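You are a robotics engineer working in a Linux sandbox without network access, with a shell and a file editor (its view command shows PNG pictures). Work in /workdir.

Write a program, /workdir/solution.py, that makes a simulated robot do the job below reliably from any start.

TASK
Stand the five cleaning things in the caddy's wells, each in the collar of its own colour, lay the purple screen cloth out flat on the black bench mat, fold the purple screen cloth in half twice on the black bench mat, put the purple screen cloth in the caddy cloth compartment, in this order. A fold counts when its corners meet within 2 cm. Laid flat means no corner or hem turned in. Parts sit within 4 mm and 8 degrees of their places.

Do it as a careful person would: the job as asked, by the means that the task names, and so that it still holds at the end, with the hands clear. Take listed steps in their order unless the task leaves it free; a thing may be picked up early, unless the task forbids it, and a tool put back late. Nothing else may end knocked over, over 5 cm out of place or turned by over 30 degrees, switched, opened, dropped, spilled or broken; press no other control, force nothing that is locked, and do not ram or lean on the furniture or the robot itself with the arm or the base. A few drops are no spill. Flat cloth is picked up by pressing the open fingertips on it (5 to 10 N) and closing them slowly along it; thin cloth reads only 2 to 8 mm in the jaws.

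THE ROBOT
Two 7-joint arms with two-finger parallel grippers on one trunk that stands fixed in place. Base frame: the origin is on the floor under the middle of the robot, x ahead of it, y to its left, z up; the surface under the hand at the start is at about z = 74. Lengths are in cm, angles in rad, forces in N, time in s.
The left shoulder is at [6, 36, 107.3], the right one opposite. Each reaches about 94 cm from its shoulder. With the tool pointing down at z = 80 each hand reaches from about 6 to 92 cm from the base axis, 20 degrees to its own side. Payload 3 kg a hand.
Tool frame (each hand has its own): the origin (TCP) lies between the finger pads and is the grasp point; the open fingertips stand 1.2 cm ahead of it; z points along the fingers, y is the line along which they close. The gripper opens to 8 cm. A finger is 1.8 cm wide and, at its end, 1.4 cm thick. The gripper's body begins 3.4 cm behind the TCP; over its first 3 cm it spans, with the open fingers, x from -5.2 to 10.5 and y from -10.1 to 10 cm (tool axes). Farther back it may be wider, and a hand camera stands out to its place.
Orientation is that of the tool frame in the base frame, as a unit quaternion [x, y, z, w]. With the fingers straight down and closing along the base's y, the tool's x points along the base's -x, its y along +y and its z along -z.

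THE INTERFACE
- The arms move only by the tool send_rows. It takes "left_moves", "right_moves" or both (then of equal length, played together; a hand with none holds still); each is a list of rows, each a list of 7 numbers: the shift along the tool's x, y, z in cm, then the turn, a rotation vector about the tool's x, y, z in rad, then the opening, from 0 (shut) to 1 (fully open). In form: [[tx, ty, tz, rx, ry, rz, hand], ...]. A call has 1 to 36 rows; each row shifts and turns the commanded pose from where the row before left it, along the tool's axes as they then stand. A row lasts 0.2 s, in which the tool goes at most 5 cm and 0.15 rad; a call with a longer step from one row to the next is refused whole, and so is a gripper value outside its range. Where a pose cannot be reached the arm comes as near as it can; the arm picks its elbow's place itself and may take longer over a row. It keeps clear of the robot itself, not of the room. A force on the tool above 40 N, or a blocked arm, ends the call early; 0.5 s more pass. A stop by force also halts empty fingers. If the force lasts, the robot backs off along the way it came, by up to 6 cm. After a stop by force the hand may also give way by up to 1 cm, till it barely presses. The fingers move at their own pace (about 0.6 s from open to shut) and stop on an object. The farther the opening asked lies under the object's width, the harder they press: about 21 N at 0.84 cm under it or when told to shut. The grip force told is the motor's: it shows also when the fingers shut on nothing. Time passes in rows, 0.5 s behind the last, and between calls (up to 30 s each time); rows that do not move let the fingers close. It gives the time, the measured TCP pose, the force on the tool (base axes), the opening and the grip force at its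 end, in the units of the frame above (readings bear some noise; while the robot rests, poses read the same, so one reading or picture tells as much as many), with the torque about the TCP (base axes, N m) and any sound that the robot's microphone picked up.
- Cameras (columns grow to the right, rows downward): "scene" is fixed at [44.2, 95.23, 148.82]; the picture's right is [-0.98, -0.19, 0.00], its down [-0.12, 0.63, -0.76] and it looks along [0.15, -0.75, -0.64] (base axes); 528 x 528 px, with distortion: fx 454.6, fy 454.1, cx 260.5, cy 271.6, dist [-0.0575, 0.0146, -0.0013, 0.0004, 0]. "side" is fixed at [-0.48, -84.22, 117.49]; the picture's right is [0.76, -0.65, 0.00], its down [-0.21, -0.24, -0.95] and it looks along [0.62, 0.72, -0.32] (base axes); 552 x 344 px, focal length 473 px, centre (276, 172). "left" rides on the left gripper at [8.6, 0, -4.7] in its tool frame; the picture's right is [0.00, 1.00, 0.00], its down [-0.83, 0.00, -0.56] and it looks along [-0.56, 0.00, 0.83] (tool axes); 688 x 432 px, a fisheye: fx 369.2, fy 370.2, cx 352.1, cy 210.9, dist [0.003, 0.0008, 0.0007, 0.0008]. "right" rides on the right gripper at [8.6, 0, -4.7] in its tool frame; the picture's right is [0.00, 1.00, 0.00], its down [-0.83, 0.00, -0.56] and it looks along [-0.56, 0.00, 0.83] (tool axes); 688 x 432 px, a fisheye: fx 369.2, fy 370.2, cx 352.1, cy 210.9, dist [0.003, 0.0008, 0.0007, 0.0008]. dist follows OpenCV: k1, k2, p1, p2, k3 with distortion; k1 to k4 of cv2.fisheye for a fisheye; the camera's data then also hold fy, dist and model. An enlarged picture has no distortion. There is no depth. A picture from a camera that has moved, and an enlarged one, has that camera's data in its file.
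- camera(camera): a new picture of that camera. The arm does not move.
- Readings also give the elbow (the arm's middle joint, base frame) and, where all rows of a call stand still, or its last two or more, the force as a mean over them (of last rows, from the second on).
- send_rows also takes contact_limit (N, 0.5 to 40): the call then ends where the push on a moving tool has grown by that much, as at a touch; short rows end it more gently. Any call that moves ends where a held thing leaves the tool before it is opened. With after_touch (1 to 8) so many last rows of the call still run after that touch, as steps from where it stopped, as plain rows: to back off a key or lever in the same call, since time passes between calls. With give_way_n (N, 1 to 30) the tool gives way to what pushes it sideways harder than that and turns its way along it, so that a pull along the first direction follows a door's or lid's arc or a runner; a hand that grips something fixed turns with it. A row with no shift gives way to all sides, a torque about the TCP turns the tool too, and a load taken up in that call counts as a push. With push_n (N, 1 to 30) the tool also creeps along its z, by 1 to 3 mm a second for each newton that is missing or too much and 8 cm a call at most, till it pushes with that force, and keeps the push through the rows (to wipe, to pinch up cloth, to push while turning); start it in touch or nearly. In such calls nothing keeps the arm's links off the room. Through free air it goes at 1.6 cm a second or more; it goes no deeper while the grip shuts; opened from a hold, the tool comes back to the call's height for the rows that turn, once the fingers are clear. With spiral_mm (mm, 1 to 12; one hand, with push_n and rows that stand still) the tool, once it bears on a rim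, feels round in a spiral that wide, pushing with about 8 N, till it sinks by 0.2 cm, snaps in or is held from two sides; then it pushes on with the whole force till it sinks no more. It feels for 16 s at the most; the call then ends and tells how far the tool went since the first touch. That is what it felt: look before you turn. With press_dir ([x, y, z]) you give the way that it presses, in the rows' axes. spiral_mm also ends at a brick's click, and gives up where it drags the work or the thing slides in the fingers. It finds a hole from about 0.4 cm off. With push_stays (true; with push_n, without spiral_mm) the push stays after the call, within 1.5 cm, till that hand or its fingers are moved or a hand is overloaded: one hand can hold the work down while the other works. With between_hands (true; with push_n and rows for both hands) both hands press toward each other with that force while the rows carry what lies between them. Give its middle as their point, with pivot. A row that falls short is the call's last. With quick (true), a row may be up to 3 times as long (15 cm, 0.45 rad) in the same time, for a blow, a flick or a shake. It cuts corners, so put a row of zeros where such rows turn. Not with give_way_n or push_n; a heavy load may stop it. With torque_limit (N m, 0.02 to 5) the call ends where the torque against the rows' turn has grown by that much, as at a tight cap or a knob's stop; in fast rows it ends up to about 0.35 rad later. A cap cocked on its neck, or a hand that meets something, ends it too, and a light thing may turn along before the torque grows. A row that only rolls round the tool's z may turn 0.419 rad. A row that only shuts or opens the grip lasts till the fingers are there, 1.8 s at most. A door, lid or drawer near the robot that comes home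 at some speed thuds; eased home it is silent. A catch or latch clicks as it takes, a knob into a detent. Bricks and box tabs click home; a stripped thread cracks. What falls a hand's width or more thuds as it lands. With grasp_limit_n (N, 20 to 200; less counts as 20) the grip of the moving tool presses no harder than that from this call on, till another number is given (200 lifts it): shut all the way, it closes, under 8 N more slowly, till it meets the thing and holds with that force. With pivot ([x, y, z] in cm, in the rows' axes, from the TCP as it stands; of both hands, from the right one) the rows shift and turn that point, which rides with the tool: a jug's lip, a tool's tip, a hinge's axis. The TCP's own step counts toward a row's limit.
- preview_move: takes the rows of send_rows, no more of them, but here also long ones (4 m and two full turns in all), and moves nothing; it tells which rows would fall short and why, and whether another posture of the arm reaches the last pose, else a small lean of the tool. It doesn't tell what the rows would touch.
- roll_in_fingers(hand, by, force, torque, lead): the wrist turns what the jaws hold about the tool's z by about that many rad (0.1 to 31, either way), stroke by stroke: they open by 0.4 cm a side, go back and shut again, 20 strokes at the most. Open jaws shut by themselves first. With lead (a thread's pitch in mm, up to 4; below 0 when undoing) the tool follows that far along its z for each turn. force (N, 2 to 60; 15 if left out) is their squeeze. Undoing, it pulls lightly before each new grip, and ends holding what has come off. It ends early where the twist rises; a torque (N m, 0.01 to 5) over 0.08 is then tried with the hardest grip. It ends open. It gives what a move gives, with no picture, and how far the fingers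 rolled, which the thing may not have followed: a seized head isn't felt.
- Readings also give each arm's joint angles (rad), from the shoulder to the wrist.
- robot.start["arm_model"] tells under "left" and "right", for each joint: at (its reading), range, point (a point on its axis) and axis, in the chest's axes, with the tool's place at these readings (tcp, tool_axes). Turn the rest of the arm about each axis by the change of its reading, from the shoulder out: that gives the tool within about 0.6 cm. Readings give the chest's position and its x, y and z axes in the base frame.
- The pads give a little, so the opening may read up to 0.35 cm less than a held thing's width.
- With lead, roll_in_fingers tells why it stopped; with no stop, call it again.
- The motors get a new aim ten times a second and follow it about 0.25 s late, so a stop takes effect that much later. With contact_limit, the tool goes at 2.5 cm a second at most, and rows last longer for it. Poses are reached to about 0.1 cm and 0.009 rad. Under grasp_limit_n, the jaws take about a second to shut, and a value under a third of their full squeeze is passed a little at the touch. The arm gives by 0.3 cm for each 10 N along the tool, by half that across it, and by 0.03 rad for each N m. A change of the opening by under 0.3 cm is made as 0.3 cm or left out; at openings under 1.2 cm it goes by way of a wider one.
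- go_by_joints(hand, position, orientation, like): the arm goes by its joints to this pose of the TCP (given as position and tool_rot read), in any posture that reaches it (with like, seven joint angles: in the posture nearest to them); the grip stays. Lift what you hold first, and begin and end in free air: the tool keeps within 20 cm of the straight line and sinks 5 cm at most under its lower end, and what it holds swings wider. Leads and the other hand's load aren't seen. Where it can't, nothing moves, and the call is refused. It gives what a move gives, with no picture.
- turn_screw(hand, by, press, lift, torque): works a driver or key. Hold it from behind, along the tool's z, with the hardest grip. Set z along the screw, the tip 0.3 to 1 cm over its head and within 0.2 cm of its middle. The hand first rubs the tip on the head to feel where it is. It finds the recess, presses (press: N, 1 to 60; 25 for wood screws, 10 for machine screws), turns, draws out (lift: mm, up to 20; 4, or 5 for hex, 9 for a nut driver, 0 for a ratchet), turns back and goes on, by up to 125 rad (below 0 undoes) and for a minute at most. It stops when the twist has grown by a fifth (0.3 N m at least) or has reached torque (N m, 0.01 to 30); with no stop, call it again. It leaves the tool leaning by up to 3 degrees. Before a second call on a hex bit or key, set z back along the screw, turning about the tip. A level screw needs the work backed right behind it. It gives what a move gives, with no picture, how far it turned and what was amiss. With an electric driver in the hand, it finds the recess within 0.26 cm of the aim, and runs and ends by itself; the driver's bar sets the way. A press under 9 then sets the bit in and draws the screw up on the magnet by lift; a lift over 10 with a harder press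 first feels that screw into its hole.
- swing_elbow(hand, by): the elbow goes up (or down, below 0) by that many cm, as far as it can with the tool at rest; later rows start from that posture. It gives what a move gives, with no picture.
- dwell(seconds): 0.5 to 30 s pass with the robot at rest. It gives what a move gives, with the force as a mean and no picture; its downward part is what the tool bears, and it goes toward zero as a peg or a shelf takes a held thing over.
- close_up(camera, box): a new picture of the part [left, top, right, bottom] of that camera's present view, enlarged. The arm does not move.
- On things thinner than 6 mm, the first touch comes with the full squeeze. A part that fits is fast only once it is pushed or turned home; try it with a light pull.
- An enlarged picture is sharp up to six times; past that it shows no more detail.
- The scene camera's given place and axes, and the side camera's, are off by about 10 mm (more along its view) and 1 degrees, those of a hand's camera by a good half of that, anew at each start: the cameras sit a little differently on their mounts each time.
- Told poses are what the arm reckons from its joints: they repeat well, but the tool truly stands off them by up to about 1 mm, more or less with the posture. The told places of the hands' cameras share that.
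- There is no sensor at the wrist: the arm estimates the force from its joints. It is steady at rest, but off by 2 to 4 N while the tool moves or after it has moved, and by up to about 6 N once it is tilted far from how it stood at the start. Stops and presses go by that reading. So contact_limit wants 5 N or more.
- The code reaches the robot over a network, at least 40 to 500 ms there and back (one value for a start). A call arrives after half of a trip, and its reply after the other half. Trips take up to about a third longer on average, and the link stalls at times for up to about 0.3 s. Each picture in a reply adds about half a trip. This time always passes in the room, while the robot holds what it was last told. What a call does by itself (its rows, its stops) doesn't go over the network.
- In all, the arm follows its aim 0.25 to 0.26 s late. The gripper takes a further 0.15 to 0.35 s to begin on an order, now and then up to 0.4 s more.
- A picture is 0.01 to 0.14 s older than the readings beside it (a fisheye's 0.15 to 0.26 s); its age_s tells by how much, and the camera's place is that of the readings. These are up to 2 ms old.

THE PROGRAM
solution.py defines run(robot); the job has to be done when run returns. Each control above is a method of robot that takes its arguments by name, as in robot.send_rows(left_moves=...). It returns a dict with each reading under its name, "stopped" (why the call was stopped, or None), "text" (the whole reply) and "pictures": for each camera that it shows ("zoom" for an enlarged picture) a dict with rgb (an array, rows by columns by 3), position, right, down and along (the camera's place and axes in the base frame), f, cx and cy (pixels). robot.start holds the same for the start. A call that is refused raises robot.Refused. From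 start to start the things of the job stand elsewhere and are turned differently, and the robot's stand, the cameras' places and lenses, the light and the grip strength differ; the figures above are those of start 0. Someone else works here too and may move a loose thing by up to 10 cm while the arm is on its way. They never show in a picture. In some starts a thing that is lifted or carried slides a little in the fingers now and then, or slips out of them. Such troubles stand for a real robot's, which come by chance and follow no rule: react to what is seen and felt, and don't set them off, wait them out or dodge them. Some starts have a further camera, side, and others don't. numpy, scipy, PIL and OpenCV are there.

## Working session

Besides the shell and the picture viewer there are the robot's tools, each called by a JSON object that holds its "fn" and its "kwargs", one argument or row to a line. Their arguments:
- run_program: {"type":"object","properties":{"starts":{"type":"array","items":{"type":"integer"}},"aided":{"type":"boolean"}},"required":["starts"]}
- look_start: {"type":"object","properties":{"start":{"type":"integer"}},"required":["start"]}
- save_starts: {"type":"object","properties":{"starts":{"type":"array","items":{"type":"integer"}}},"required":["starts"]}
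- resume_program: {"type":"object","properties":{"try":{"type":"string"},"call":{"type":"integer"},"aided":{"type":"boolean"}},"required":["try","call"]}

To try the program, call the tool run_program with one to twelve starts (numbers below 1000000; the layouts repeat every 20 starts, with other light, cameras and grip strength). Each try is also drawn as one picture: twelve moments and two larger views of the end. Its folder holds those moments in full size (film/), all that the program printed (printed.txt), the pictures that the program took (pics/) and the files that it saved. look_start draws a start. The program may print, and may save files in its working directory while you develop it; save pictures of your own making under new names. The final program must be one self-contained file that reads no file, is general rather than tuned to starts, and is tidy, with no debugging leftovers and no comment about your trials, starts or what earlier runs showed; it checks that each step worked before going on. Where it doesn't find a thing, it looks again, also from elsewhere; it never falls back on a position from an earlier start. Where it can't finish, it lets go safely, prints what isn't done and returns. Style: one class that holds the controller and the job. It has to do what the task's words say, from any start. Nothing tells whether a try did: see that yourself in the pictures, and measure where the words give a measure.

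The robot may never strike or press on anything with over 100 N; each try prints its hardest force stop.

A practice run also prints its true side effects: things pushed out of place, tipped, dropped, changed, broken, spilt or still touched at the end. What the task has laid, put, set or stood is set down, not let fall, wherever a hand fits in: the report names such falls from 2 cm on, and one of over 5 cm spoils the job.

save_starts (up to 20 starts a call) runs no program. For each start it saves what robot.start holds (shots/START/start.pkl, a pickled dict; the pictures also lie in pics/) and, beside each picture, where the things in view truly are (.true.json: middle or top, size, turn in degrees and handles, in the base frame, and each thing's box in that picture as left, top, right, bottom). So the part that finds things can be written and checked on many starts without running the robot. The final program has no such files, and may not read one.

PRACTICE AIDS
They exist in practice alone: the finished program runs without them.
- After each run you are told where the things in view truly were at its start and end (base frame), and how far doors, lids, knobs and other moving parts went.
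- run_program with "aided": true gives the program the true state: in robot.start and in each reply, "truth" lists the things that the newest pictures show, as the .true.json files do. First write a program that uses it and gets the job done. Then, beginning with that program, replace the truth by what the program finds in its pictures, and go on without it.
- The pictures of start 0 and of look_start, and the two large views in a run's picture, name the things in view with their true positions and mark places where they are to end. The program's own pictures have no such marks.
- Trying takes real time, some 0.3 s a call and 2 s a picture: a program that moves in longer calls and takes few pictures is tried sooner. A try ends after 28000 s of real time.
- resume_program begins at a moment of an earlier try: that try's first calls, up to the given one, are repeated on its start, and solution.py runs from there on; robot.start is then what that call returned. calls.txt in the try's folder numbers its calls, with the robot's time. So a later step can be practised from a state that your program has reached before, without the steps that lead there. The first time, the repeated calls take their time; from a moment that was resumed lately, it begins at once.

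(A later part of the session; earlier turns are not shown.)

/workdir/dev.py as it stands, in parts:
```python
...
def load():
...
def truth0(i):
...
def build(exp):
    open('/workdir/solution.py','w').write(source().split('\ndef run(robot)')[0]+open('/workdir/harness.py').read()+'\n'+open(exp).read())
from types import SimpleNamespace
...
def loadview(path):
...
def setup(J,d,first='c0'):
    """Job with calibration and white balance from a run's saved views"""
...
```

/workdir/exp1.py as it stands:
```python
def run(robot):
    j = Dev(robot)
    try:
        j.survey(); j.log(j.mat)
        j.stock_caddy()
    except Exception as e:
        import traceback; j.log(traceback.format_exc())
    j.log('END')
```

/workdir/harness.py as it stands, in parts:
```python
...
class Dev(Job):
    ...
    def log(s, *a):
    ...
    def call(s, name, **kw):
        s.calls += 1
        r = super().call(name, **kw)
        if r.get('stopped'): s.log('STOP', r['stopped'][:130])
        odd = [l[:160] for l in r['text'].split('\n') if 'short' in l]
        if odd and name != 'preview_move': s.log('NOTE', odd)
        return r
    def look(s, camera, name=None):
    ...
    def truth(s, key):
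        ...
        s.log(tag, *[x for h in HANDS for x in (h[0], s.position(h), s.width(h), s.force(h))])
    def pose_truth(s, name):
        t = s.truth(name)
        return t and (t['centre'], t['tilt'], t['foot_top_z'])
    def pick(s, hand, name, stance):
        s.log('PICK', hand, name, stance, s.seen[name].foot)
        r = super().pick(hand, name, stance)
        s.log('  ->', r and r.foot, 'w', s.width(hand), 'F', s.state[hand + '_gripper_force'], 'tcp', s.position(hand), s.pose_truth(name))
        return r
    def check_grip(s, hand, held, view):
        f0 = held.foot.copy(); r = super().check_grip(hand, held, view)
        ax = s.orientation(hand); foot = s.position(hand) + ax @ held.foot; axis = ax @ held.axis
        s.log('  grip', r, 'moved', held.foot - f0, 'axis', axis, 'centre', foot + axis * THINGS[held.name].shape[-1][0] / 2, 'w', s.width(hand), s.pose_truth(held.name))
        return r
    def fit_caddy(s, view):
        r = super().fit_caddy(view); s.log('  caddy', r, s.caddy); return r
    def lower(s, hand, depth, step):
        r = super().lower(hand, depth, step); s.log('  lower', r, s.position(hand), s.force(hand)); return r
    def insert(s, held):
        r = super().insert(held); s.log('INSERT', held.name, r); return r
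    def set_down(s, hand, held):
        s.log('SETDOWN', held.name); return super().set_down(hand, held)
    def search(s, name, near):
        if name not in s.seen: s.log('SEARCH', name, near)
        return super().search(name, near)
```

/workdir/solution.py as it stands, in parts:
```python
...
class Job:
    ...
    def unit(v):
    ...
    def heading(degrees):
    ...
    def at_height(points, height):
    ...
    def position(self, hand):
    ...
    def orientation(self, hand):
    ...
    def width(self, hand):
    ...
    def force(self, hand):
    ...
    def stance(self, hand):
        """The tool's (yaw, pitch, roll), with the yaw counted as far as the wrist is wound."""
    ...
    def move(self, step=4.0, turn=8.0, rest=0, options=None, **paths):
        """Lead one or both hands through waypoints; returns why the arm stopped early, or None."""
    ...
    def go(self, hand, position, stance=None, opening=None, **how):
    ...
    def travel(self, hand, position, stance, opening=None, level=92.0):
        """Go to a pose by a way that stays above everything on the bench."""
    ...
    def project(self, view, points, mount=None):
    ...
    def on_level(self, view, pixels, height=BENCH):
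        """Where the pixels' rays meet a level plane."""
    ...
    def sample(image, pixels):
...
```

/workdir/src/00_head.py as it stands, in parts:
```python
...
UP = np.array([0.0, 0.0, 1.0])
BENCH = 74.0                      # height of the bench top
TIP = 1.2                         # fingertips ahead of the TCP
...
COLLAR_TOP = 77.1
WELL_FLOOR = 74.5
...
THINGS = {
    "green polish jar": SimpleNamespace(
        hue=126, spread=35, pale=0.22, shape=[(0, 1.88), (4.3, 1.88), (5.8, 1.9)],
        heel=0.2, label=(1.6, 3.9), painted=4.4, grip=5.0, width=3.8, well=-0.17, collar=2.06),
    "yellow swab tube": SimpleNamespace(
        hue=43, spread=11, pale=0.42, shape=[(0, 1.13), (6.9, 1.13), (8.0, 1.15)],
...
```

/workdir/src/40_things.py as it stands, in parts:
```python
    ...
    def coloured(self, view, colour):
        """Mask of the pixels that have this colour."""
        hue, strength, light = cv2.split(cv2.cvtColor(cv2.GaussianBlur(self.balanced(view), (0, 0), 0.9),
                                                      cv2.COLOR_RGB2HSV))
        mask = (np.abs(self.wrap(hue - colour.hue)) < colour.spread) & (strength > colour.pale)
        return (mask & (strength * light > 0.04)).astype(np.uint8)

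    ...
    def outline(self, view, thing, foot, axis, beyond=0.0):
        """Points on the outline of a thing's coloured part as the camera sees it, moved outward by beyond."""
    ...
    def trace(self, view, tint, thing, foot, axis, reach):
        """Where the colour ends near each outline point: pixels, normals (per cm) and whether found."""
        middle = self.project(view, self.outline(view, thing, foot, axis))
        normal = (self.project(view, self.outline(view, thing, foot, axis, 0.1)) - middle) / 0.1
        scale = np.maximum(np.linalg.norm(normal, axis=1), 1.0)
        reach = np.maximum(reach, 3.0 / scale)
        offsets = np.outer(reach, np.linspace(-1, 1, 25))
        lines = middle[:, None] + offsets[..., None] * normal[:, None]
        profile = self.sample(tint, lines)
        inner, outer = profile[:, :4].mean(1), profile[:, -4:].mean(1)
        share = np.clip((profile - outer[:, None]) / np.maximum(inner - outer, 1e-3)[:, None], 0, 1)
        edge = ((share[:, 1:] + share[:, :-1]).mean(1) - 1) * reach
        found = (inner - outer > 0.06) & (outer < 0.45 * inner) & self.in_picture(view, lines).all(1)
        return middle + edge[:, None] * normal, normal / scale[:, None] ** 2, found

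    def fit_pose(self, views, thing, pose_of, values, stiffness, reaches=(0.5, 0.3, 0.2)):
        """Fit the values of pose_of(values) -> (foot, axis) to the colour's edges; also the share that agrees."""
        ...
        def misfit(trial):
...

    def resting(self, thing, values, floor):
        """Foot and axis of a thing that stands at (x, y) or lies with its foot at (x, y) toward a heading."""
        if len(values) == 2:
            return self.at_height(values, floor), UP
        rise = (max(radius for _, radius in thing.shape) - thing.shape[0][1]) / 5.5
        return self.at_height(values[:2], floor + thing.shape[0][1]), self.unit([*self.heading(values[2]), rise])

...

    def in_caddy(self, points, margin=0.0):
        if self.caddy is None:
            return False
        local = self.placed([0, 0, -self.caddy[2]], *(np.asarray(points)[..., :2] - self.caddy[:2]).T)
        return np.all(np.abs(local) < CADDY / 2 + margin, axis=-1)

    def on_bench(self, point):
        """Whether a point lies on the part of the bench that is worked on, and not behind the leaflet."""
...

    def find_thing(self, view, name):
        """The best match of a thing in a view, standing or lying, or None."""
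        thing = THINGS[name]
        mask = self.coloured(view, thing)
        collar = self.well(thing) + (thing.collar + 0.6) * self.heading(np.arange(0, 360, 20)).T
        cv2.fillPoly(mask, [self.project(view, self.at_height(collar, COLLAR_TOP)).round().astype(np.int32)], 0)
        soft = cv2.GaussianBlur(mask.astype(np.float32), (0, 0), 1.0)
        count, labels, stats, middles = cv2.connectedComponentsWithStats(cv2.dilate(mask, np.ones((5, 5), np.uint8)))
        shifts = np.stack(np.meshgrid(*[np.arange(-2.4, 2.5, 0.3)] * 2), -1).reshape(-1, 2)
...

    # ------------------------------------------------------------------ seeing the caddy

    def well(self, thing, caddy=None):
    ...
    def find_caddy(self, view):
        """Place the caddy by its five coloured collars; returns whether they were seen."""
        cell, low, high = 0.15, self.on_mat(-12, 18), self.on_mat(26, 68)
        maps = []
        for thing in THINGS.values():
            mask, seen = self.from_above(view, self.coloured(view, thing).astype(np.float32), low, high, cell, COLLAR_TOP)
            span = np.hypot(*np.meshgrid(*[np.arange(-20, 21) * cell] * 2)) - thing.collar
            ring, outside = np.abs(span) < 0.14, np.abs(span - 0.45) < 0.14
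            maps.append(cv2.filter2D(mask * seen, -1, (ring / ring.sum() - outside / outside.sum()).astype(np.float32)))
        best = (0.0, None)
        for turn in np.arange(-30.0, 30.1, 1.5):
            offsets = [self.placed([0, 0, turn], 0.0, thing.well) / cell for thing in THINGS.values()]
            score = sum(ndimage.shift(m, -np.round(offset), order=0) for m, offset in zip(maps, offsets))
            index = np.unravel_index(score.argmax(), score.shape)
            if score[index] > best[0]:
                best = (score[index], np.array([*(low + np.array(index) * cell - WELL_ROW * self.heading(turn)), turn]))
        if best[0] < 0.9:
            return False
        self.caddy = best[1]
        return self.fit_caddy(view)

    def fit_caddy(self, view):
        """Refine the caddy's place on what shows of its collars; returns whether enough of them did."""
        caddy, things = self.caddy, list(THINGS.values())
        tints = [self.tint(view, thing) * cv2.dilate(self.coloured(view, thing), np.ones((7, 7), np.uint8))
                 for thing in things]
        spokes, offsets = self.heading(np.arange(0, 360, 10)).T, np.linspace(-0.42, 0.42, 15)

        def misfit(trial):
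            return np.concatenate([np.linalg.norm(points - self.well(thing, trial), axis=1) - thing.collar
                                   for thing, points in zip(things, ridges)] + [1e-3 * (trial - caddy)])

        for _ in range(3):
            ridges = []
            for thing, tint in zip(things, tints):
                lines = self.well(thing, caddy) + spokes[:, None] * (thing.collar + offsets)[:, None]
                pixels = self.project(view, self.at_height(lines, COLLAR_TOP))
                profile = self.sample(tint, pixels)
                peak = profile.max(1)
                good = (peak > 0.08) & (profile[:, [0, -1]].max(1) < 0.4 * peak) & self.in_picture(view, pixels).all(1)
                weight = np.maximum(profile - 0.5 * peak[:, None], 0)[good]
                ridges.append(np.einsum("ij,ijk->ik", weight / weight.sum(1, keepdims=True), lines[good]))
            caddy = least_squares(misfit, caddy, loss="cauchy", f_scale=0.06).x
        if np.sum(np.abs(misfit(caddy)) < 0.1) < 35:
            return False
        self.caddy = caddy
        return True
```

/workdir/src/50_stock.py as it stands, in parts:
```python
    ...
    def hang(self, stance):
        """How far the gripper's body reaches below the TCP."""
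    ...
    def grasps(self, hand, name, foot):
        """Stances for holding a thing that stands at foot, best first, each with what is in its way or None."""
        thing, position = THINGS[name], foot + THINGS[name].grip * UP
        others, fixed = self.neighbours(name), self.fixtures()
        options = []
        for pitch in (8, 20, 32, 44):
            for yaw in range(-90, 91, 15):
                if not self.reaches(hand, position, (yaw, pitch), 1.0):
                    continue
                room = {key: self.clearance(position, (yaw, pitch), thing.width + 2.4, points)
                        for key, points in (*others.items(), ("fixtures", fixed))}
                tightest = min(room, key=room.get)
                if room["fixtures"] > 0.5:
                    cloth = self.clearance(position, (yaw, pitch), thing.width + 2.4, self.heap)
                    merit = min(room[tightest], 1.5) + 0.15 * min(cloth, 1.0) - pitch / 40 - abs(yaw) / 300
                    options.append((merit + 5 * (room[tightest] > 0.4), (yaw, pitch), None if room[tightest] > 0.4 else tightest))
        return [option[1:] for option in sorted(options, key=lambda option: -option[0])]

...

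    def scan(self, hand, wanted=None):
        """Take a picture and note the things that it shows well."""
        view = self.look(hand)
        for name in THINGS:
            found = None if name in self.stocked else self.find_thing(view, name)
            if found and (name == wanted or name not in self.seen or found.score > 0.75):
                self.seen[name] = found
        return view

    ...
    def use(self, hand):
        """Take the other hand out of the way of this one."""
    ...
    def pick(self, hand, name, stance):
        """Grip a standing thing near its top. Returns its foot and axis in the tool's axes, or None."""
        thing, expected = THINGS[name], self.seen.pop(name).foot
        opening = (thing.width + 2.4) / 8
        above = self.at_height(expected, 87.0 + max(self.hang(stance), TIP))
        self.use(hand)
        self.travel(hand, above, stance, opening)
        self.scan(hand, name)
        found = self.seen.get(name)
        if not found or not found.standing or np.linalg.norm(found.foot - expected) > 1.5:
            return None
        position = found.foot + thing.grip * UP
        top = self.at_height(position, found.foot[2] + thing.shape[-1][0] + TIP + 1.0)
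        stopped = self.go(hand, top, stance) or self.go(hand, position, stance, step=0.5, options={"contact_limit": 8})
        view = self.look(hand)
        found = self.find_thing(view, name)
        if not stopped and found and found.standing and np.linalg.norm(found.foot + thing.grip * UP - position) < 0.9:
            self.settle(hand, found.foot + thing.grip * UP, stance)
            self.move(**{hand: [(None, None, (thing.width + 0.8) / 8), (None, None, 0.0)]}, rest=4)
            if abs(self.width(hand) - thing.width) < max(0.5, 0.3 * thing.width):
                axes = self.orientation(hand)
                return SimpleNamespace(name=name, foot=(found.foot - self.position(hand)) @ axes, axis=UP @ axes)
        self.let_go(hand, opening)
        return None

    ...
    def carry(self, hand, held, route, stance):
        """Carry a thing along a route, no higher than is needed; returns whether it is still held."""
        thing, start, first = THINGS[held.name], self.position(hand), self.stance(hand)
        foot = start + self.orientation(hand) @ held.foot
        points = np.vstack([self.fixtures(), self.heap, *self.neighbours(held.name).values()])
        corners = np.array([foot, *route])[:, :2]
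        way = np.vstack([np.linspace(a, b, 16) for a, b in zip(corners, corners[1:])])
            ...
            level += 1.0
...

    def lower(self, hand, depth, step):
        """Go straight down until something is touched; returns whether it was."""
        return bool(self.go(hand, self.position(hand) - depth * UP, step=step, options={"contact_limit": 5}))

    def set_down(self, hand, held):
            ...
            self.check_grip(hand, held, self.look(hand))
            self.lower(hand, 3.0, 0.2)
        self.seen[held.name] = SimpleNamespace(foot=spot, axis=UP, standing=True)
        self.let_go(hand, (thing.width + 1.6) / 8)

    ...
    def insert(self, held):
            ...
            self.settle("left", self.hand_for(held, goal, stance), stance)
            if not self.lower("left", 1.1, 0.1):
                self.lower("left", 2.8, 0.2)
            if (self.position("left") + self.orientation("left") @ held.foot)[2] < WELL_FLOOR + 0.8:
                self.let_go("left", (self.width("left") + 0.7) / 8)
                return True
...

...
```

View /workdir/v/a.png

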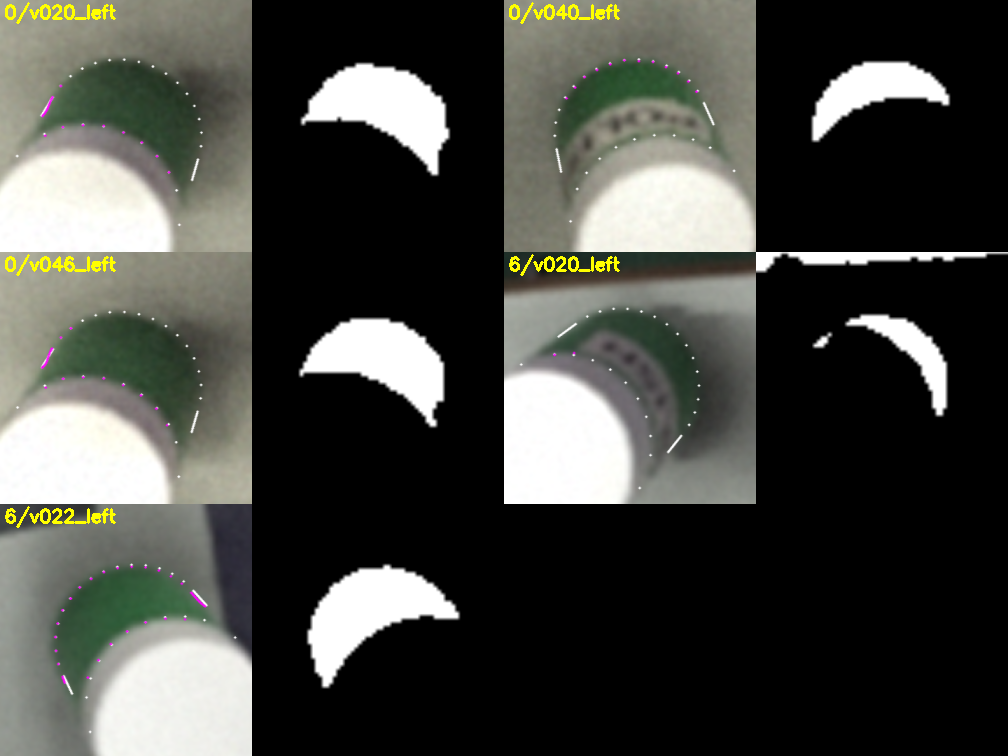

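```bash
cd /workdir && python3 - <<'E'
p='src/00_head.py'; s=open(p).read()
s=s.replace("hue=126, spread=35, pale=0.22","hue=142, spread=45, pale=0.2")
open(p,'w').write(s)
p='src/40_things.py'; s=open(p).read()
s=s.replace("(inner - outer > 0.06)","(inner - outer > 0.04)")
s=s.replace("(strength * light > 0.04)","(strength * light > 0.035)")
a=s.index("    def find_thing"); b=s.index("    # ------------------------------------------------------------------ seeing the caddy")
s=s[:a]+'''    def find_thing(self, view, name, near=None):
        """The best match of a thing in a view, standing or lying, or None; near is where it may still stand."""
        thing = THINGS[name]
        mask = self.coloured(view, thing)
        collar = self.well(thing) + (thing.collar + 0.6) * self.heading(np.arange(0, 360, 20)).T
        cv2.fillPoly(mask, [self.project(view, self.at_height(collar, COLLAR_TOP)).round().astype(np.int32)], 0)
        soft = cv2.GaussianBlur(mask.astype(np.float32), (0, 0), 1.0)
        shifts = self.at_height(np.stack(np.meshgrid(*[np.arange(-2.4, 2.5, 0.3)] * 2), -1).reshape(-1, 1, 2), 0.0)

        def shifted(guess):
            foot, axis = self.resting(thing, guess)
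            inner, outer = (self.sample(soft, self.project(view, shifts + self.outline(view, thing, foot, axis, beyond))).mean(1)
                            for beyond in (-0.3, 0.3))
            return np.max(inner - outer), np.r_[guess[:2] + shifts[np.argmax(inner - outer), 0, :2], guess[2:]]

        guesses = [] if near is None else [shifted(near[:2])]
        _, _, stats, middles = cv2.connectedComponentsWithStats(cv2.dilate(mask, np.ones((5, 5), np.uint8)))
        for k in 1 + np.argsort(-stats[1:, cv2.CC_STAT_AREA])[:6]:
            upright, lying = (self.on_level(view, middles[k], BENCH + h) for h in (thing.painted / 2, 1.5))
            size = stats[k, cv2.CC_STAT_AREA] * (np.linalg.norm(upright - view.origin) / view.focal[0]) ** 2
            if self.on_bench(upright) and 1.5 < size < 110:
                turned = [shifted(np.r_[lying[:2] - self.heading(a) * thing.painted / 2, a]) for a in range(0, 360, 12)]
                guesses += [shifted(upright[:2]), *sorted(turned, key=lambda guess: -guess[0])[:2]]
        best = None
        for contrast, guess in guesses:
            if contrast > 0.28:
                values, agree = self.fit_pose([view], thing, lambda v: self.resting(thing, v), guess,
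                                              np.array([0.02, 0.02, 0.002])[:len(guess)])
                score = (agree + contrast) / 2 + (0.1 if len(guess) == 2 else 0.0)
                if score > (best.score if best else 0.48):
                    foot, axis = self.resting(thing, values)
                    best = SimpleNamespace(foot=foot, axis=axis, standing=len(guess) == 2, score=score)
        return best

'''+s[b:]
a=s.index("    def resting"); b=s.index("    def in_caddy")
s=s[:a]+'''    def resting(self, thing, values):
        """Foot and axis of a thing that stands at (x, y) or lies with its foot at (x, y) toward a heading."""
        floor = WELL_FLOOR if self.in_caddy(values[:2]) else BENCH
        if len(values) == 2:
            return self.at_height(values, floor), UP
        rise = (max(radius for _, radius in thing.shape) - thing.shape[0][1]) / 5.5
        return self.at_height(values[:2], floor + thing.shape[0][1]), self.unit([*self.heading(values[2]), rise])

'''+s[b:]
s=s.replace('''        if self.caddy is None:
            return False
''','')
s=s.replace('''    def fit_caddy(self, view):
        """Refine the caddy's place on what shows of its collars; returns whether enough of them did."""
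''','''    def fit_caddy(self, view, stiffness=0.3):
        """Refine the caddy's place on what shows of its collars; returns whether enough of them did."""
''')
s=s.replace("+ [1e-3 * (trial - caddy)])","+ [[1e-3, 1e-3, stiffness] * (trial - self.caddy)])")
s=s.replace("if np.sum(np.abs(misfit(caddy)) < 0.1) < 35:","if np.sum(np.abs(misfit(caddy)[:-3]) < 0.1) < 12:")
s=s.replace("        return self.fit_caddy(view)\n","        return self.fit_caddy(view, 1e-3)\n")
open(p,'w').write(s)
p='src/50_stock.py'; s=open(p).read()
s=s.replace('''    def scan(self, hand, wanted=None):
        """Take a picture and note the things that it shows well."""
        view = self.look(hand)
        for name in THINGS:
            found = None if name in self.stocked else self.find_thing(view, name)
            if found and (name == wanted or name not in self.seen or found.score > 0.75):
''','''    def scan(self, hand):
        """Take a picture and note the things that it shows well."""
        view = self.look(hand)
        for name in THINGS:
            found = None if name in self.stocked else self.find_thing(view, name, self.last_place.get(name))
            if found and (name not in self.seen or found.score > 0.75):
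''')
s=s.replace('''        above = self.at_height(expected, 87.0 + max(self.hang(stance), TIP))
        self.use(hand)
        self.travel(hand, above, stance, opening)
        self.scan(hand, name)
''','''        level = 87.0 + max(self.hang(stance), TIP)
        back = (level - BENCH - thing.grip) * np.tan(np.radians(stance[1])) * self.heading(stance[0])
        self.use(hand)
        self.travel(hand, self.at_height(expected[:2] - back, level), stance, opening)
        self.scan(hand)
''')
s=s.replace('''        stopped = self.go(hand, top, stance) or self.go(hand, position, stance, step=0.5, options={"contact_limit": 8})
        view = self.look(hand)
        found = self.find_thing(view, name)
''','''        stopped = (self.move(step=2.0, **{hand: [(self.at_height(position, level), stance), (top,)]})
                   or self.go(hand, position, stance, step=0.5, rest=1, options={"contact_limit": 8}))
        found = self.find_thing(self.look(hand), name, found.foot)
''')
s=s.replace("merit = min(room[tightest], 1.5) + 0.15 * min(cloth, 1.0) - pitch / 40 - abs(yaw) / 300","merit = min(room[tightest], 1.2) + 0.15 * min(cloth, 1.0) - pitch / 25 - abs(yaw) / 400")
s=s.replace('''    def lower(self, hand, depth, step):
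        """Go straight down until something is touched; returns whether it was."""
        return bool(self.go(hand, self.position(hand) - depth * UP, step=step, options={"contact_limit": 5}))
''','''    def lower(self, hand, held, level, step):
        """Lower the held thing's foot to a level or until it touches; returns the height that it reached."""
        for limit in (6, 8):
            height = self.foot_of(hand, held)[2]
            if height > level + 0.75 and not self.go(hand, self.position(hand) - (height - level) * UP, step=step,
                                                     options={"contact_limit": limit}):
                break
        return self.foot_of(hand, held)[2]

    def foot_of(self, hand, held):
        return self.position(hand) + self.orientation(hand) @ held.foot
''')
s=s.replace("self.lower(hand, 3.0, 0.2)","self.lower(hand, held, BENCH - 0.4, 0.2)")
s=s.replace("        foot = start + self.orientation(hand) @ held.foot\n","        foot = self.foot_of(hand, held)\n")
s=s.replace('''            if not self.lower("left", 1.1, 0.1):
                self.lower("left", 2.8, 0.2)
            if (self.position("left") + self.orientation("left") @ held.foot)[2] < WELL_FLOOR + 0.8:
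''','''            if (self.lower("left", held, COLLAR_TOP - 0.8, 0.1) < COLLAR_TOP - 0.55
                    and self.lower("left", held, WELL_FLOOR - 0.3, 0.2) < WELL_FLOOR + 0.8):
''')
s=s.replace('''        self.seen[held.name] = SimpleNamespace(foot=spot, axis=UP, standing=True)
''','''        self.seen[held.name] = SimpleNamespace(foot=self.at_height(self.foot_of(hand, held), BENCH), axis=UP, standing=True)
''')
open(p,'w').write(s)
p='harness.py'; s=open(p).read()
a=s.index("    def pose_truth")
s=s[:a]+'''    def pose_truth(s, name):
        t = s.truth(name)
        return t and (t['centre'], t['tilt'])
    def pick(s, hand, name, stance):
        f = s.seen[name].foot
        r = super().pick(hand, name, stance)
        s.log('PICK', hand, name[:3], stance, f[:2], '->', r and 'ok', 'w', s.width(hand), '' if r else s.pose_truth(name))
        return r
    def check_grip(s, hand, held, view):
        f0 = held.foot.copy(); r = super().check_grip(hand, held, view)
        ax = s.orientation(hand); foot = s.position(hand) + ax @ held.foot; axis = ax @ held.axis
        t = s.truth(held.name); c = foot + axis * THINGS[held.name].shape[-1][0] / 2
        if not r or np.linalg.norm(held.foot - f0) > 0.4 or (t and np.linalg.norm(c - t['centre']) > 0.25):
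            s.log('  grip', r, 'moved', held.foot - f0, 'axis', axis, 'centre', c, 'w', s.width(hand), s.pose_truth(held.name))
        return r
    def fit_caddy(s, view, *a):
        c = s.caddy; r = super().fit_caddy(view, *a)
        if not r or (not a and np.linalg.norm(s.well(THINGS['green polish jar']) - s.well(THINGS['green polish jar'], c)) > 0.2): s.log('  caddy', r, s.caddy)
        return r
    def lower(s, hand, held, level, step):
        r = super().lower(hand, held, level, step)
        if r > level + 0.75: s.log('  lower', level, 'reached', r, s.force(hand))
        return r
    def carry(s, hand, held, route, stance):
        r = super().carry(hand, held, route, stance)
        if not r: s.log('  CARRY LOST', held.name, s.position(hand), s.width(hand))
        return r
    def insert(s, held):
        r = super().insert(held); s.log('INSERT', held.name[:3], r); return r
    def search(s, name, near):
        if name not in s.seen: s.log('SEARCH', name[:3])
        return super().search(name, near)
'''
s=s.replace("if r.get('stopped'): s.log('STOP', r['stopped'][:130])","if r.get('stopped') and 'as much as was asked' not in r['stopped']: s.log('STOP', r['stopped'][:130])")
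open(p,'w').write(s)
E
cat > t1.py <<'E'
from dev import *
from tools import *
J=load()
n='green polish jar'; th=J.THINGS[n]
for d,ks in (('runs/010_start0',(20,40,46)),('runs/010_start6',(20,22,25,27))):
    j=setup(J,d); T=truth0(int(d.split('start')[-1]))
    for k in ks:
      for f in glob.glob(d+f'/v{k:03d}_left.pkl'):
        v=loadview(f); t=time.time()
        r=j.find_thing(v,n)
        print(f,time.time()-t, r and (r.standing,np.round(r.foot[:2]-T[n]['centre'][:2],1),round(r.score,2)))
E
python3 t1.py; python3 dev.py exp1.py; python3 -m py_compile solution.py
```

```text
runs/010_start0/v020_left.pkl 0.4845762252807617 (True, array([ 0., -0.]), np.float64(0.95))
runs/010_start0/v040_left.pkl 0.33386921882629395 (True, array([ 0.3, -0.9]), np.float64(0.52))
runs/010_start0/v046_left.pkl 0.4518303871154785 (True, array([ 0., -0.]), np.float64(0.9))
runs/010_start6/v020_left.pkl 0.5392258167266846 None
runs/010_start6/v022_left.pkl 0.2639734745025635 (True, array([0.1, 0. ]), np.float64(0.98))
```

{"fn": "run_program", "kwargs": {
  "starts": [1,2,4,5,7,8,26,20],
  "aided": true
}}

```text
start 1: the program ran to its end; ended at 258 s after 154 calls; force stops 0; side effects: none; picture: runs/011_start1/film.png
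truly, at the start (base frame, cm): blue screen spray middle [52.9, -37.1, 79.5], turned 47.0 degrees; red screen brush middle [52.3, 38.4, 78.5], turned -95.0 degrees; green polish jar middle [54.9, 53.0, 76.9], turned -134.0 degrees; yellow swab tube middle [50.2, -42.6, 78.0], turned 51.0 degrees; orange dust blower middle [78.0, -52.9, 79.2], turned 18.0 degrees; purple screen cloth middle [65.9, -50.5, 76.0], its own corners [[61.2, -40.0, 76.0], [65.8, -48.4, 74.1], [73.6, -52.0, 74.1], [67.4, -43.0, 74.5]], 21% lying open; black bench mat top [71.5, -4.0, 74.0], turned -90.0 degrees; caddy cloth compartment top [67.6, 38.5, 74.5], turned 90.0 degrees; screen care caddy middle [70.2, 38.5, 75.5], turned -90.0 degrees
truly, at the end (base frame, cm): blue screen spray middle [80.1, 45.9, 80.0], turned 47.0 degrees; red screen brush middle [80.2, 42.1, 79.0], turned -95.0 degrees; green polish jar middle [80.1, 38.3, 77.4], turned -134.0 degrees; yellow swab tube middle [80.2, 34.3, 78.5], turned -8.0 degrees; orange dust blower middle [80.2, 30.8, 79.7], turned 18.0 degrees; purple screen cloth middle [65.9, -50.5, 76.0], its own corners [[61.2, -40.0, 76.0], [65.8, -48.4, 74.1], [73.6, -52.0, 74.1], [67.4, -43.0, 74.5]], 21% lying open; black bench mat top [71.5, -4.0, 74.0], turned -90.0 degrees; caddy cloth compartment top [67.6, 38.5, 74.5], turned 90.0 degrees; caddy leaflet middle [94.9, 49.2, 87.3], turned -89.0 degrees; screen care caddy middle [70.2, 38.5, 75.5], turned -90.0 degrees; grey replacement remote middle [58.7, 60.5, 74.9], turned 2.0 degrees; red tape gun middle [66.0, 71.1, 76.9], turned 0.0 degrees
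truly, parts that move: brown carton right bottom flap turns from 90 (shut) to 0 (open) degrees: -0 at the start, -0 to -0 on the way, -0 at the end; brown carton right wall turns from 90 (shut) to 0 (open) degrees: 2 at the start, 2 to 2 on the way, 2 at the end; brown carton back bottom flap turns from 90 (shut) to 0 (open) degrees: 0 at the start, 0 to 0 on the way, 0 at the end; brown carton back wall turns from 90 (shut) to 0 (open) degrees: 178 at the start, 178 to 178 on the way, 178 at the end; brown carton back top flap turns from 90 (shut) to 0 (open) degrees: 0 at the start, 0 to 0 on the way, 0 at the end

start 2: the program ran to its end; ended at 258 s after 152 calls; force stops 0; side effects: none; picture: runs/011_start2/film.png
truly, at the start (base frame, cm): blue screen spray middle [50.7, -37.6, 79.5], turned -101.0 degrees; red screen brush middle [47.1, 37.7, 78.5], turned -71.0 degrees; green polish jar middle [51.1, 57.5, 76.9], turned -166.0 degrees; yellow swab tube middle [52.6, -44.4, 78.0], turned 46.0 degrees; orange dust blower middle [86.7, -31.6, 79.2], turned -87.0 degrees; purple screen cloth middle [60.8, -35.6, 76.1], its own corners [[55.7, -24.7, 75.7], [60.4, -33.3, 74.1], [66.3, -41.8, 74.1], [66.5, -28.1, 74.2]], 23% lying open; black bench mat top [66.4, 1.0, 74.0], turned -90.0 degrees; caddy cloth compartment top [62.6, 43.5, 74.5], turned 90.0 degrees; screen care caddy middle [65.2, 43.5, 75.5], turned -90.0 degrees
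truly, at the end (base frame, cm): blue screen spray middle [75.0, 51.0, 80.0], turned -100.0 degrees; red screen brush middle [75.1, 47.1, 79.0], turned -71.0 degrees; green polish jar middle [75.0, 43.3, 77.4], turned -151.0 degrees; yellow swab tube middle [75.0, 39.2, 78.5], turned -45.0 degrees; orange dust blower middle [75.1, 35.8, 79.7], turned -88.0 degrees; purple screen cloth middle [60.8, -35.6, 76.1], its own corners [[55.7, -24.7, 75.7], [60.4, -33.3, 74.1], [66.3, -41.8, 74.1], [66.5, -28.1, 74.2]], 23% lying open; black bench mat top [66.4, 1.0, 74.0], turned -90.0 degrees; caddy cloth compartment top [62.5, 43.5, 74.5], turned 90.0 degrees; caddy leaflet middle [89.6, 54.0, 87.3], turned -90.0 degrees; screen care caddy middle [65.1, 43.5, 75.5], turned -90.0 degrees; grey replacement remote middle [53.7, 65.5, 74.9], turned 2.0 degrees; red tape gun middle [61.0, 76.1, 76.9], turned 0.0 degrees
truly, parts that move: brown carton right bottom flap turns from 90 (shut) to 0 (open) degrees: -0 at the start, -0 to -0 on the way, -0 at the end; brown carton right wall turns from 90 (shut) to 0 (open) degrees: 2 at the start, 2 to 2 on the way, 2 at the end; brown carton back bottom flap turns from 90 (shut) to 0 (open) degrees: 0 at the start, 0 to 0 on the way, 0 at the end; brown carton back wall turns from 90 (shut) to 0 (open) degrees: 178 at the start, 178 to 178 on the way, 178 at the end; brown carton back top flap turns from 90 (shut) to 0 (open) degrees: 0 at the start, 0 to 0 on the way, 0 at the end

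start 4: the program ran to its end; ended at 269 s after 150 calls; force stops 0; side effects: none; picture: runs/011_start4/film.png
truly, at the start (base frame, cm): blue screen spray middle [47.2, -37.8, 79.5], turned 33.0 degrees; red screen brush middle [49.3, 45.6, 78.5], turned -85.0 degrees; green polish jar middle [47.4, 37.2, 76.9], turned -100.0 degrees; yellow swab tube middle [44.9, -48.3, 78.0], turned 116.0 degrees; orange dust blower middle [91.5, -34.7, 79.2], turned 56.0 degrees; purple screen cloth middle [66.6, -43.5, 76.2], its own corners [[62.6, -32.7, 76.5], [68.1, -41.2, 74.1], [72.1, -45.5, 74.2], [63.6, -36.0, 78.2]], 18% lying open; black bench mat top [66.4, 1.0, 74.0], turned -90.0 degrees; caddy cloth compartment top [62.6, 43.5, 74.5], turned 90.0 degrees; screen care caddy middle [65.2, 43.5, 75.5], turned -90.0 degrees
truly, at the end (base frame, cm): blue screen spray middle [75.1, 50.8, 80.0], turned 33.0 degrees; red screen brush middle [75.1, 47.1, 79.0], turned -86.0 degrees; green polish jar middle [75.1, 43.2, 77.4], turned -146.0 degrees; yellow swab tube middle [75.1, 39.3, 78.5], turned 86.0 degrees; orange dust blower middle [75.1, 35.7, 79.7], turned 57.0 degrees; purple screen cloth middle [66.6, -43.5, 76.2], its own corners [[62.6, -32.7, 76.5], [68.1, -41.2, 74.1], [72.1, -45.5, 74.2], [63.6, -36.0, 78.2]], 18% lying open; black bench mat top [66.4, 1.0, 74.0], turned -90.0 degrees; caddy cloth compartment top [62.6, 43.5, 74.5], turned 90.0 degrees; caddy leaflet middle [89.6, 53.2, 87.3], turned -90.0 degrees; screen care caddy middle [65.2, 43.5, 75.5], turned -90.0 degrees; grey replacement remote middle [53.7, 65.5, 74.9], turned 2.0 degrees; red tape gun middle [61.1, 76.0, 76.9], turned 0.0 degrees

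start 5: the program ran to its end; ended at 259 s after 150 calls; force stops 0; side effects: none; picture: runs/011_start5/film.png
truly, at the start (base frame, cm): blue screen spray middle [42.6, -49.8, 79.5], turned 140.0 degrees; red screen brush middle [40.3, 33.4, 78.5], turned -108.0 degrees; green polish jar middle [41.0, 24.0, 76.9], turned 14.0 degrees; yellow swab tube middle [48.1, -45.1, 78.0], turned -30.0 degrees; orange dust blower middle [79.8, -52.2, 79.2], turned -153.0 degrees; purple screen cloth middle [58.5, -49.2, 75.9], its own corners [[55.4, -37.4, 77.5], [58.3, -46.9, 74.1], [64.1, -52.7, 74.2], [60.7, -40.8, 75.2]], 23% lying open; black bench mat top [61.5, -9.0, 74.0], turned -90.0 degrees; caddy cloth compartment top [57.6, 33.5, 74.5], turned 90.0 degrees; screen care caddy middle [60.2, 33.5, 75.5], turned -90.0 degrees
truly, at the end (base frame, cm): blue screen spray middle [70.1, 40.9, 80.0], turned 140.0 degrees; red screen brush middle [70.1, 37.2, 79.0], turned -19.0 degrees; green polish jar middle [70.2, 33.3, 77.4], turned -46.0 degrees; yellow swab tube middle [70.2, 29.2, 78.5], turned 61.0 degrees; orange dust blower middle [70.1, 25.7, 79.7], turned -152.0 degrees; purple screen cloth middle [58.5, -49.2, 75.9], its own corners [[55.4, -37.4, 77.5], [58.3, -46.9, 74.1], [64.1, -52.7, 74.2], [60.7, -40.8, 75.2]], 23% lying open; black bench mat top [61.5, -9.0, 74.0], turned -90.0 degrees; caddy cloth compartment top [57.6, 33.5, 74.5], turned 90.0 degrees; caddy leaflet middle [84.5, 45.8, 87.3], turned -89.0 degrees; screen care caddy middle [60.2, 33.5, 75.5], turned -90.0 degrees; grey replacement remote middle [48.7, 55.5, 74.9], turned 2.0 degrees; red tape gun middle [56.0, 66.1, 76.9], turned 0.0 degrees

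start 7: the program ran to its end; ended at 292 s after 151 calls; force stops 0; side effects: none; picture: runs/011_start7/film.png
truly, at the start (base frame, cm): blue screen spray middle [49.1, -35.5, 79.5], turned 11.0 degrees; red screen brush middle [47.2, 45.0, 78.5], turned -73.0 degrees; green polish jar middle [45.9, 50.3, 76.9], turned 178.0 degrees; yellow swab tube middle [73.3, -47.1, 78.0], turned -119.0 degrees; orange dust blower middle [85.0, -34.5, 79.2], turned -141.0 degrees; purple screen cloth middle [60.2, -44.7, 76.0], its own corners [[55.2, -34.9, 76.9], [61.2, -42.7, 74.1], [67.1, -46.8, 74.1], [60.3, -38.4, 76.3]], 19% lying open; black bench mat top [66.4, 1.0, 74.0], turned -90.0 degrees; caddy cloth compartment top [62.6, 43.5, 74.5], turned 90.0 degrees; screen care caddy middle [65.2, 43.5, 75.5], turned -90.0 degrees
truly, at the end (base frame, cm): blue screen spray middle [75.0, 50.9, 80.0], turned 11.0 degrees; red screen brush middle [75.2, 47.2, 79.0], turned -73.0 degrees; green polish jar middle [75.0, 43.3, 77.4], turned -122.0 degrees; yellow swab tube middle [75.1, 39.2, 78.5], turned -119.0 degrees; orange dust blower middle [75.1, 35.7, 79.7], turned -141.0 degrees; purple screen cloth middle [60.2, -44.7, 76.0], its own corners [[55.2, -34.9, 76.9], [61.2, -42.7, 74.1], [67.1, -46.8, 74.1], [60.3, -38.4, 76.3]], 19% lying open; black bench mat top [66.4, 1.0, 74.0], turned -90.0 degrees; caddy cloth compartment top [62.5, 43.5, 74.5], turned 90.0 degrees; caddy leaflet middle [90.0, 56.2, 87.3], turned -90.0 degrees; screen care caddy middle [65.1, 43.5, 75.5], turned -90.0 degrees; grey replacement remote middle [53.7, 65.5, 74.9], turned 2.0 degrees; red tape gun middle [61.0, 76.1, 76.9], turned 0.0 degrees
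truly, parts that move: brown carton right bottom flap turns from 90 (shut) to 0 (open) degrees: -0 at the start, -0 to -0 on the way, -0 at the end; brown carton right wall turns from 90 (shut) to 0 (open) degrees: 2 at the start, 2 to 2 on the way, 2 at the end

start 8: the program ran to its end; ended at 259 s after 153 calls; force stops 0; side effects: none; picture: runs/011_start8/film.png
truly, at the start (base frame, cm): blue screen spray middle [45.0, -40.4, 79.5], turned 75.0 degrees; red screen brush middle [44.3, 36.8, 78.5], turned -84.0 degrees; green polish jar middle [48.6, 53.1, 76.9], turned 142.0 degrees; yellow swab tube middle [40.5, -45.1, 78.0], turned 85.0 degrees; orange dust blower middle [71.6, -41.3, 79.2], turned 130.0 degrees; purple screen cloth middle [60.8, -41.1, 76.2], its own corners [[52.2, -34.9, 76.1], [59.9, -39.4, 74.1], [68.0, -42.3, 74.1], [59.4, -32.7, 74.7]], 20% lying open; black bench mat top [61.5, -4.0, 74.0], turned -90.0 degrees; caddy cloth compartment top [57.6, 38.5, 74.5], turned 90.0 degrees; screen care caddy middle [60.2, 38.5, 75.5], turned -90.0 degrees
truly, at the end (base frame, cm): blue screen spray middle [70.1, 45.9, 80.0], turned 75.0 degrees; red screen brush middle [70.1, 42.1, 79.0], turned -83.0 degrees; green polish jar middle [70.1, 38.3, 77.4], turned -172.0 degrees; yellow swab tube middle [70.1, 34.2, 78.5], turned 25.0 degrees; orange dust blower middle [70.1, 30.7, 79.7], turned 130.0 degrees; purple screen cloth middle [60.8, -41.1, 76.2], its own corners [[52.2, -34.9, 76.1], [59.9, -39.4, 74.1], [68.0, -42.3, 74.1], [59.4, -32.7, 74.7]], 20% lying open; black bench mat top [61.5, -4.0, 74.0], turned -90.0 degrees; caddy cloth compartment top [57.6, 38.5, 74.5], turned 90.0 degrees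; caddy leaflet middle [84.4, 38.3, 87.3], turned -90.0 degrees; screen care caddy middle [60.2, 38.5, 75.5], turned -90.0 degrees; grey replacement remote middle [48.7, 60.5, 74.9], turned 2.0 degrees; red tape gun middle [56.0, 71.1, 76.9], turned 0.0 degrees
truly, parts that move: brown carton right bottom flap turns from 90 (shut) to 0 (open) degrees: -0 at the start, -0 to -0 on the way, -0 at the end; brown carton right wall turns from 90 (shut) to 0 (open) degrees: 2 at the start, 2 to 2 on the way, 2 at the end; brown carton back bottom flap turns from 90 (shut) to 0 (open) degrees: 0 at the start, 0 to 0 on the way, 0 at the end; brown carton back wall turns from 90 (shut) to 0 (open) degrees: 178 at the start, 178 to 178 on the way, 178 at the end; brown carton back top flap turns from 90 (shut) to 0 (open) degrees: 0 at the start, 0 to 0 on the way, 0 at the end

start 26: the program ran to its end; ended at 338 s after 152 calls; force stops 0; side effects: none; picture: runs/011_start26/film.png
truly, at the start (base frame, cm): blue screen spray middle [41.9, -36.0, 79.5], turned -177.0 degrees; red screen brush middle [41.7, 42.8, 78.5], turned -81.0 degrees; green polish jar middle [38.6, 28.2, 76.9], turned -177.0 degrees; yellow swab tube middle [40.5, -48.4, 78.0], turned 146.0 degrees; orange dust blower middle [89.0, -40.8, 79.2], turned -153.0 degrees; purple screen cloth middle [59.6, -49.7, 75.7], its own corners [[55.7, -39.7, 76.6], [58.5, -48.1, 74.1], [64.8, -50.8, 74.1], [61.3, -42.2, 74.4]], 22% lying open; black bench mat top [61.5, -4.0, 74.0], turned -90.0 degrees; caddy cloth compartment top [57.6, 38.5, 74.5], turned 90.0 degrees; screen care caddy middle [60.2, 38.5, 75.5], turned -90.0 degrees; caddy leaflet middle [84.7, 49.0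, 87.3], turned -90.0 degrees
truly, at the end (base frame, cm): blue screen spray middle [70.1, 45.8, 80.0], turned -102.0 degrees; red screen brush middle [70.2, 42.1, 79.0], turned -51.0 degrees; green polish jar middle [70.1, 38.3, 77.4], turned 93.0 degrees; yellow swab tube middle [70.1, 34.2, 78.5], turned 116.0 degrees; orange dust blower middle [70.1, 30.8, 79.7], turned -153.0 degrees; purple screen cloth middle [59.6, -49.7, 75.7], its own corners [[55.7, -39.7, 76.6], [58.5, -48.1, 74.1], [64.8, -50.8, 74.1], [61.3, -42.2, 74.4]], 22% lying open; black bench mat top [61.5, -4.0, 74.0], turned -90.0 degrees; caddy cloth compartment top [57.6, 38.5, 74.5], turned 90.0 degrees; caddy leaflet middle [84.7, 49.0, 87.3], turned -90.0 degrees; screen care caddy middle [60.2, 38.5, 75.5], turned -90.0 degrees; grey replacement remote middle [48.7, 60.5, 74.9], turned 2.0 degrees; red tape gun middle [56.0, 71.1, 76.9], turned 0.0 degrees

start 20: the program ran to its end; ended at 282 s after 152 calls; force stops 0; side effects: none; picture: runs/011_start20/film.png
truly, at the start (base frame, cm): blue screen spray middle [46.2, -47.1, 79.5], turned -112.0 degrees; red screen brush middle [45.6, 38.8, 78.5], turned -114.0 degrees; green polish jar middle [47.3, 32.2, 76.9], turned 23.0 degrees; yellow swab tube middle [47.9, -37.4, 78.0], turned 66.0 degrees; orange dust blower middle [80.0, -42.7, 79.2], turned -68.0 degrees; purple screen cloth middle [64.8, -40.8, 76.1], its own corners [[56.8, -34.7, 76.5], [64.1, -39.6, 74.1], [70.8, -41.8, 74.1], [63.9, -32.5, 74.1]], 19% lying open; black bench mat top [66.5, -4.0, 74.0], turned -90.0 degrees; caddy cloth compartment top [62.6, 38.5, 74.5], turned 90.0 degrees; screen care caddy middle [65.2,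 38.5, 75.5], turned -90.0 degrees
truly, at the end (base frame, cm): blue screen spray middle [75.1, 46.0, 80.0], turned -117.0 degrees; red screen brush middle [75.1, 42.1, 79.0], turned -114.0 degrees; green polish jar middle [75.2, 38.3, 77.4], turned -52.0 degrees; yellow swab tube middle [75.2, 34.3, 78.5], turned 126.0 degrees; orange dust blower middle [75.2, 30.7, 79.7], turned -64.0 degrees; purple screen cloth middle [64.8, -40.8, 76.1], its own corners [[56.8, -34.7, 76.5], [64.1, -39.6, 74.1], [70.8, -41.8, 74.1], [63.9, -32.5, 74.1]], 19% lying open; black bench mat top [66.5, -4.0, 74.0], turned -90.0 degrees; caddy cloth compartment top [62.6, 38.5, 74.5], turned 90.0 degrees; caddy leaflet middle [89.5, 47.3, 87.3], turned -91.0 degrees; screen care caddy middle [65.2, 38.5, 75.5], turned -90.0 degrees; grey replacement remote middle [53.7, 60.5, 74.9], turned 2.0 degrees; red tape gun middle [61.0, 71.1, 76.9], turned 0.0 degrees
```

```bash
cd /workdir && cat > lg.sh <<'E'
#!/bin/bash
# condensed logs of a run
for d in runs/$1_*; do echo "== $d"; grep -vE "${2:-PICK.*ok|INSERT.*True|^$}" $d/log.txt | cut -c1-200 | tail -n ${3:-25}; done
E
chmod +x lg.sh; ./lg.sh 011
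```

```text
== runs/011_start1
[15 t13] [71.44, -3.97, 0.19]
[17 t16] SEARCH gre
[20 t21] SEARCH yel
[33 t42]   caddy True [70.07, 38.28, 0.34]
[66 t103]   grip True moved [0.06, -0.0, -0.11] axis [0.02, -0.03, 1.0] centre [79.79, 34.09, 82.03] w 2.2 ([80.0, 34.3, 81.9], 2)
[83 t131]   grip True moved [0.08, -0.11, -0.11] axis [0.0, -0.02, 1.0] centre [79.72, 41.83, 82.6] w 1.95 ([80.0, 42.0, 82.5], 1)
[115 t189]   grip True moved [0.06, 0.02, -0.08] axis [-0.0, -0.03, 1.0] centre [79.86, 30.56, 83.37] w 0.73 ([80.1, 30.7, 83.3], 2)
[154 t258] END
== runs/011_start2
[15 t13] [66.44, 0.95, -0.09]
[17 t16] SEARCH gre
[20 t21] SEARCH yel
[36 t45]   grip True moved [0.07, 0.14, 0.15] axis [0.04, -0.01, 1.0] centre [75.27, 43.38, 80.75] w 3.7 ([75.0, 43.4, 80.9], 1)
[132 t221] NOTE ['right hand out of reach, approached as far as the arm can: row 21 (row 21: joint 1 at its end (1 is at the shoulder); short by 2.4 cm and 0.0 rad)']
[152 t258] END
== runs/011_start20
[15 t16] [66.49, -4.01, -0.01]
[17 t19] SEARCH gre
[20 t24] SEARCH yel
[92 t165] PICK right ora (0, 8) [82.1, -43.48] -> None w 3.27 ([80.0, -42.7, 79.2], 0)
[134 t245]   grip True moved [0.31, 0.17, 1.42] axis [-0.0, -0.01, 1.0] centre [49.49, 14.23, 79.77] w 1.22 ([49.5, 14.3, 79.8], 1)
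[152 t282] END
== runs/011_start26
[15 t20] [61.44, -3.93, -0.02]
[17 t25] SEARCH gre
[20 t31] SEARCH yel
[152 t338] END
== runs/011_start4
[15 t14] [66.53, 1.0, -0.11]
[17 t18] SEARCH gre
[20 t23] SEARCH yel
[110 t197]   grip True moved [0.08, 0.11, -0.08] axis [-0.01, -0.02, 1.0] centre [74.89, 35.88, 83.3] w 0.7 ([75.1, 35.7, 83.3], 1)
[127 t227] NOTE ['right hand out of reach, approached as far as the arm can: row 20 (row 20: joint 1 at its end (1 is at the shoulder); short by 0.5 cm and 0.0 rad)']
[150 t269] END
== runs/011_start5
[15 t13] [61.51, -9.04, -0.16]
[17 t17] SEARCH gre
[20 t21] SEARCH yel
[150 t259] END
== runs/011_start7
[15 t16] [66.51, 0.94, -0.07]
[17 t20] SEARCH gre
[20 t25] SEARCH yel
[35 t53]   grip True moved [-0.09, -0.07, 0.19] axis [-0.01, 0.01, 1.0] centre [75.31, 43.21, 80.75] w 3.7 ([75.0, 43.3, 80.9], 0)
[41 t61]   grip True moved [-0.02, 0.01, 0.06] axis [-0.0, 0.01, 1.0] centre [75.0, 43.3, 80.8] w 3.7 ([74.7, 43.4, 81.0], 0)
[131 t250] NOTE ['right hand out of reach, approached as far as the arm can: row 20 (row 20: joint 1 at its end (1 is at the shoulder); short by 2.1 cm and 0.0 rad)']
[151 t292] END
== runs/011_start8
[15 t13] [61.42, -3.99, -0.07]
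[17 t16] SEARCH gre
[20 t20] SEARCH yel
[35 t44]   grip True moved [-0.11, 0.17, 0.44] axis [0.06, 0.01, 1.0] centre [70.4, 38.52, 80.49] w 3.7 ([70.1, 38.3, 80.9], 1)
[39 t50]   grip True moved [-0.01, -0.03, -0.03] axis [0.06, 0.01, 1.0] centre [70.03, 38.41, 80.93] w 3.7 ([69.8, 38.2, 81.3], 1)
[47 t65] PICK right yel (30, 8) [40.25, -47.93] -> None w 4.69 ([40.5, -45.1, 78.0], 0)
[153 t259] END
```

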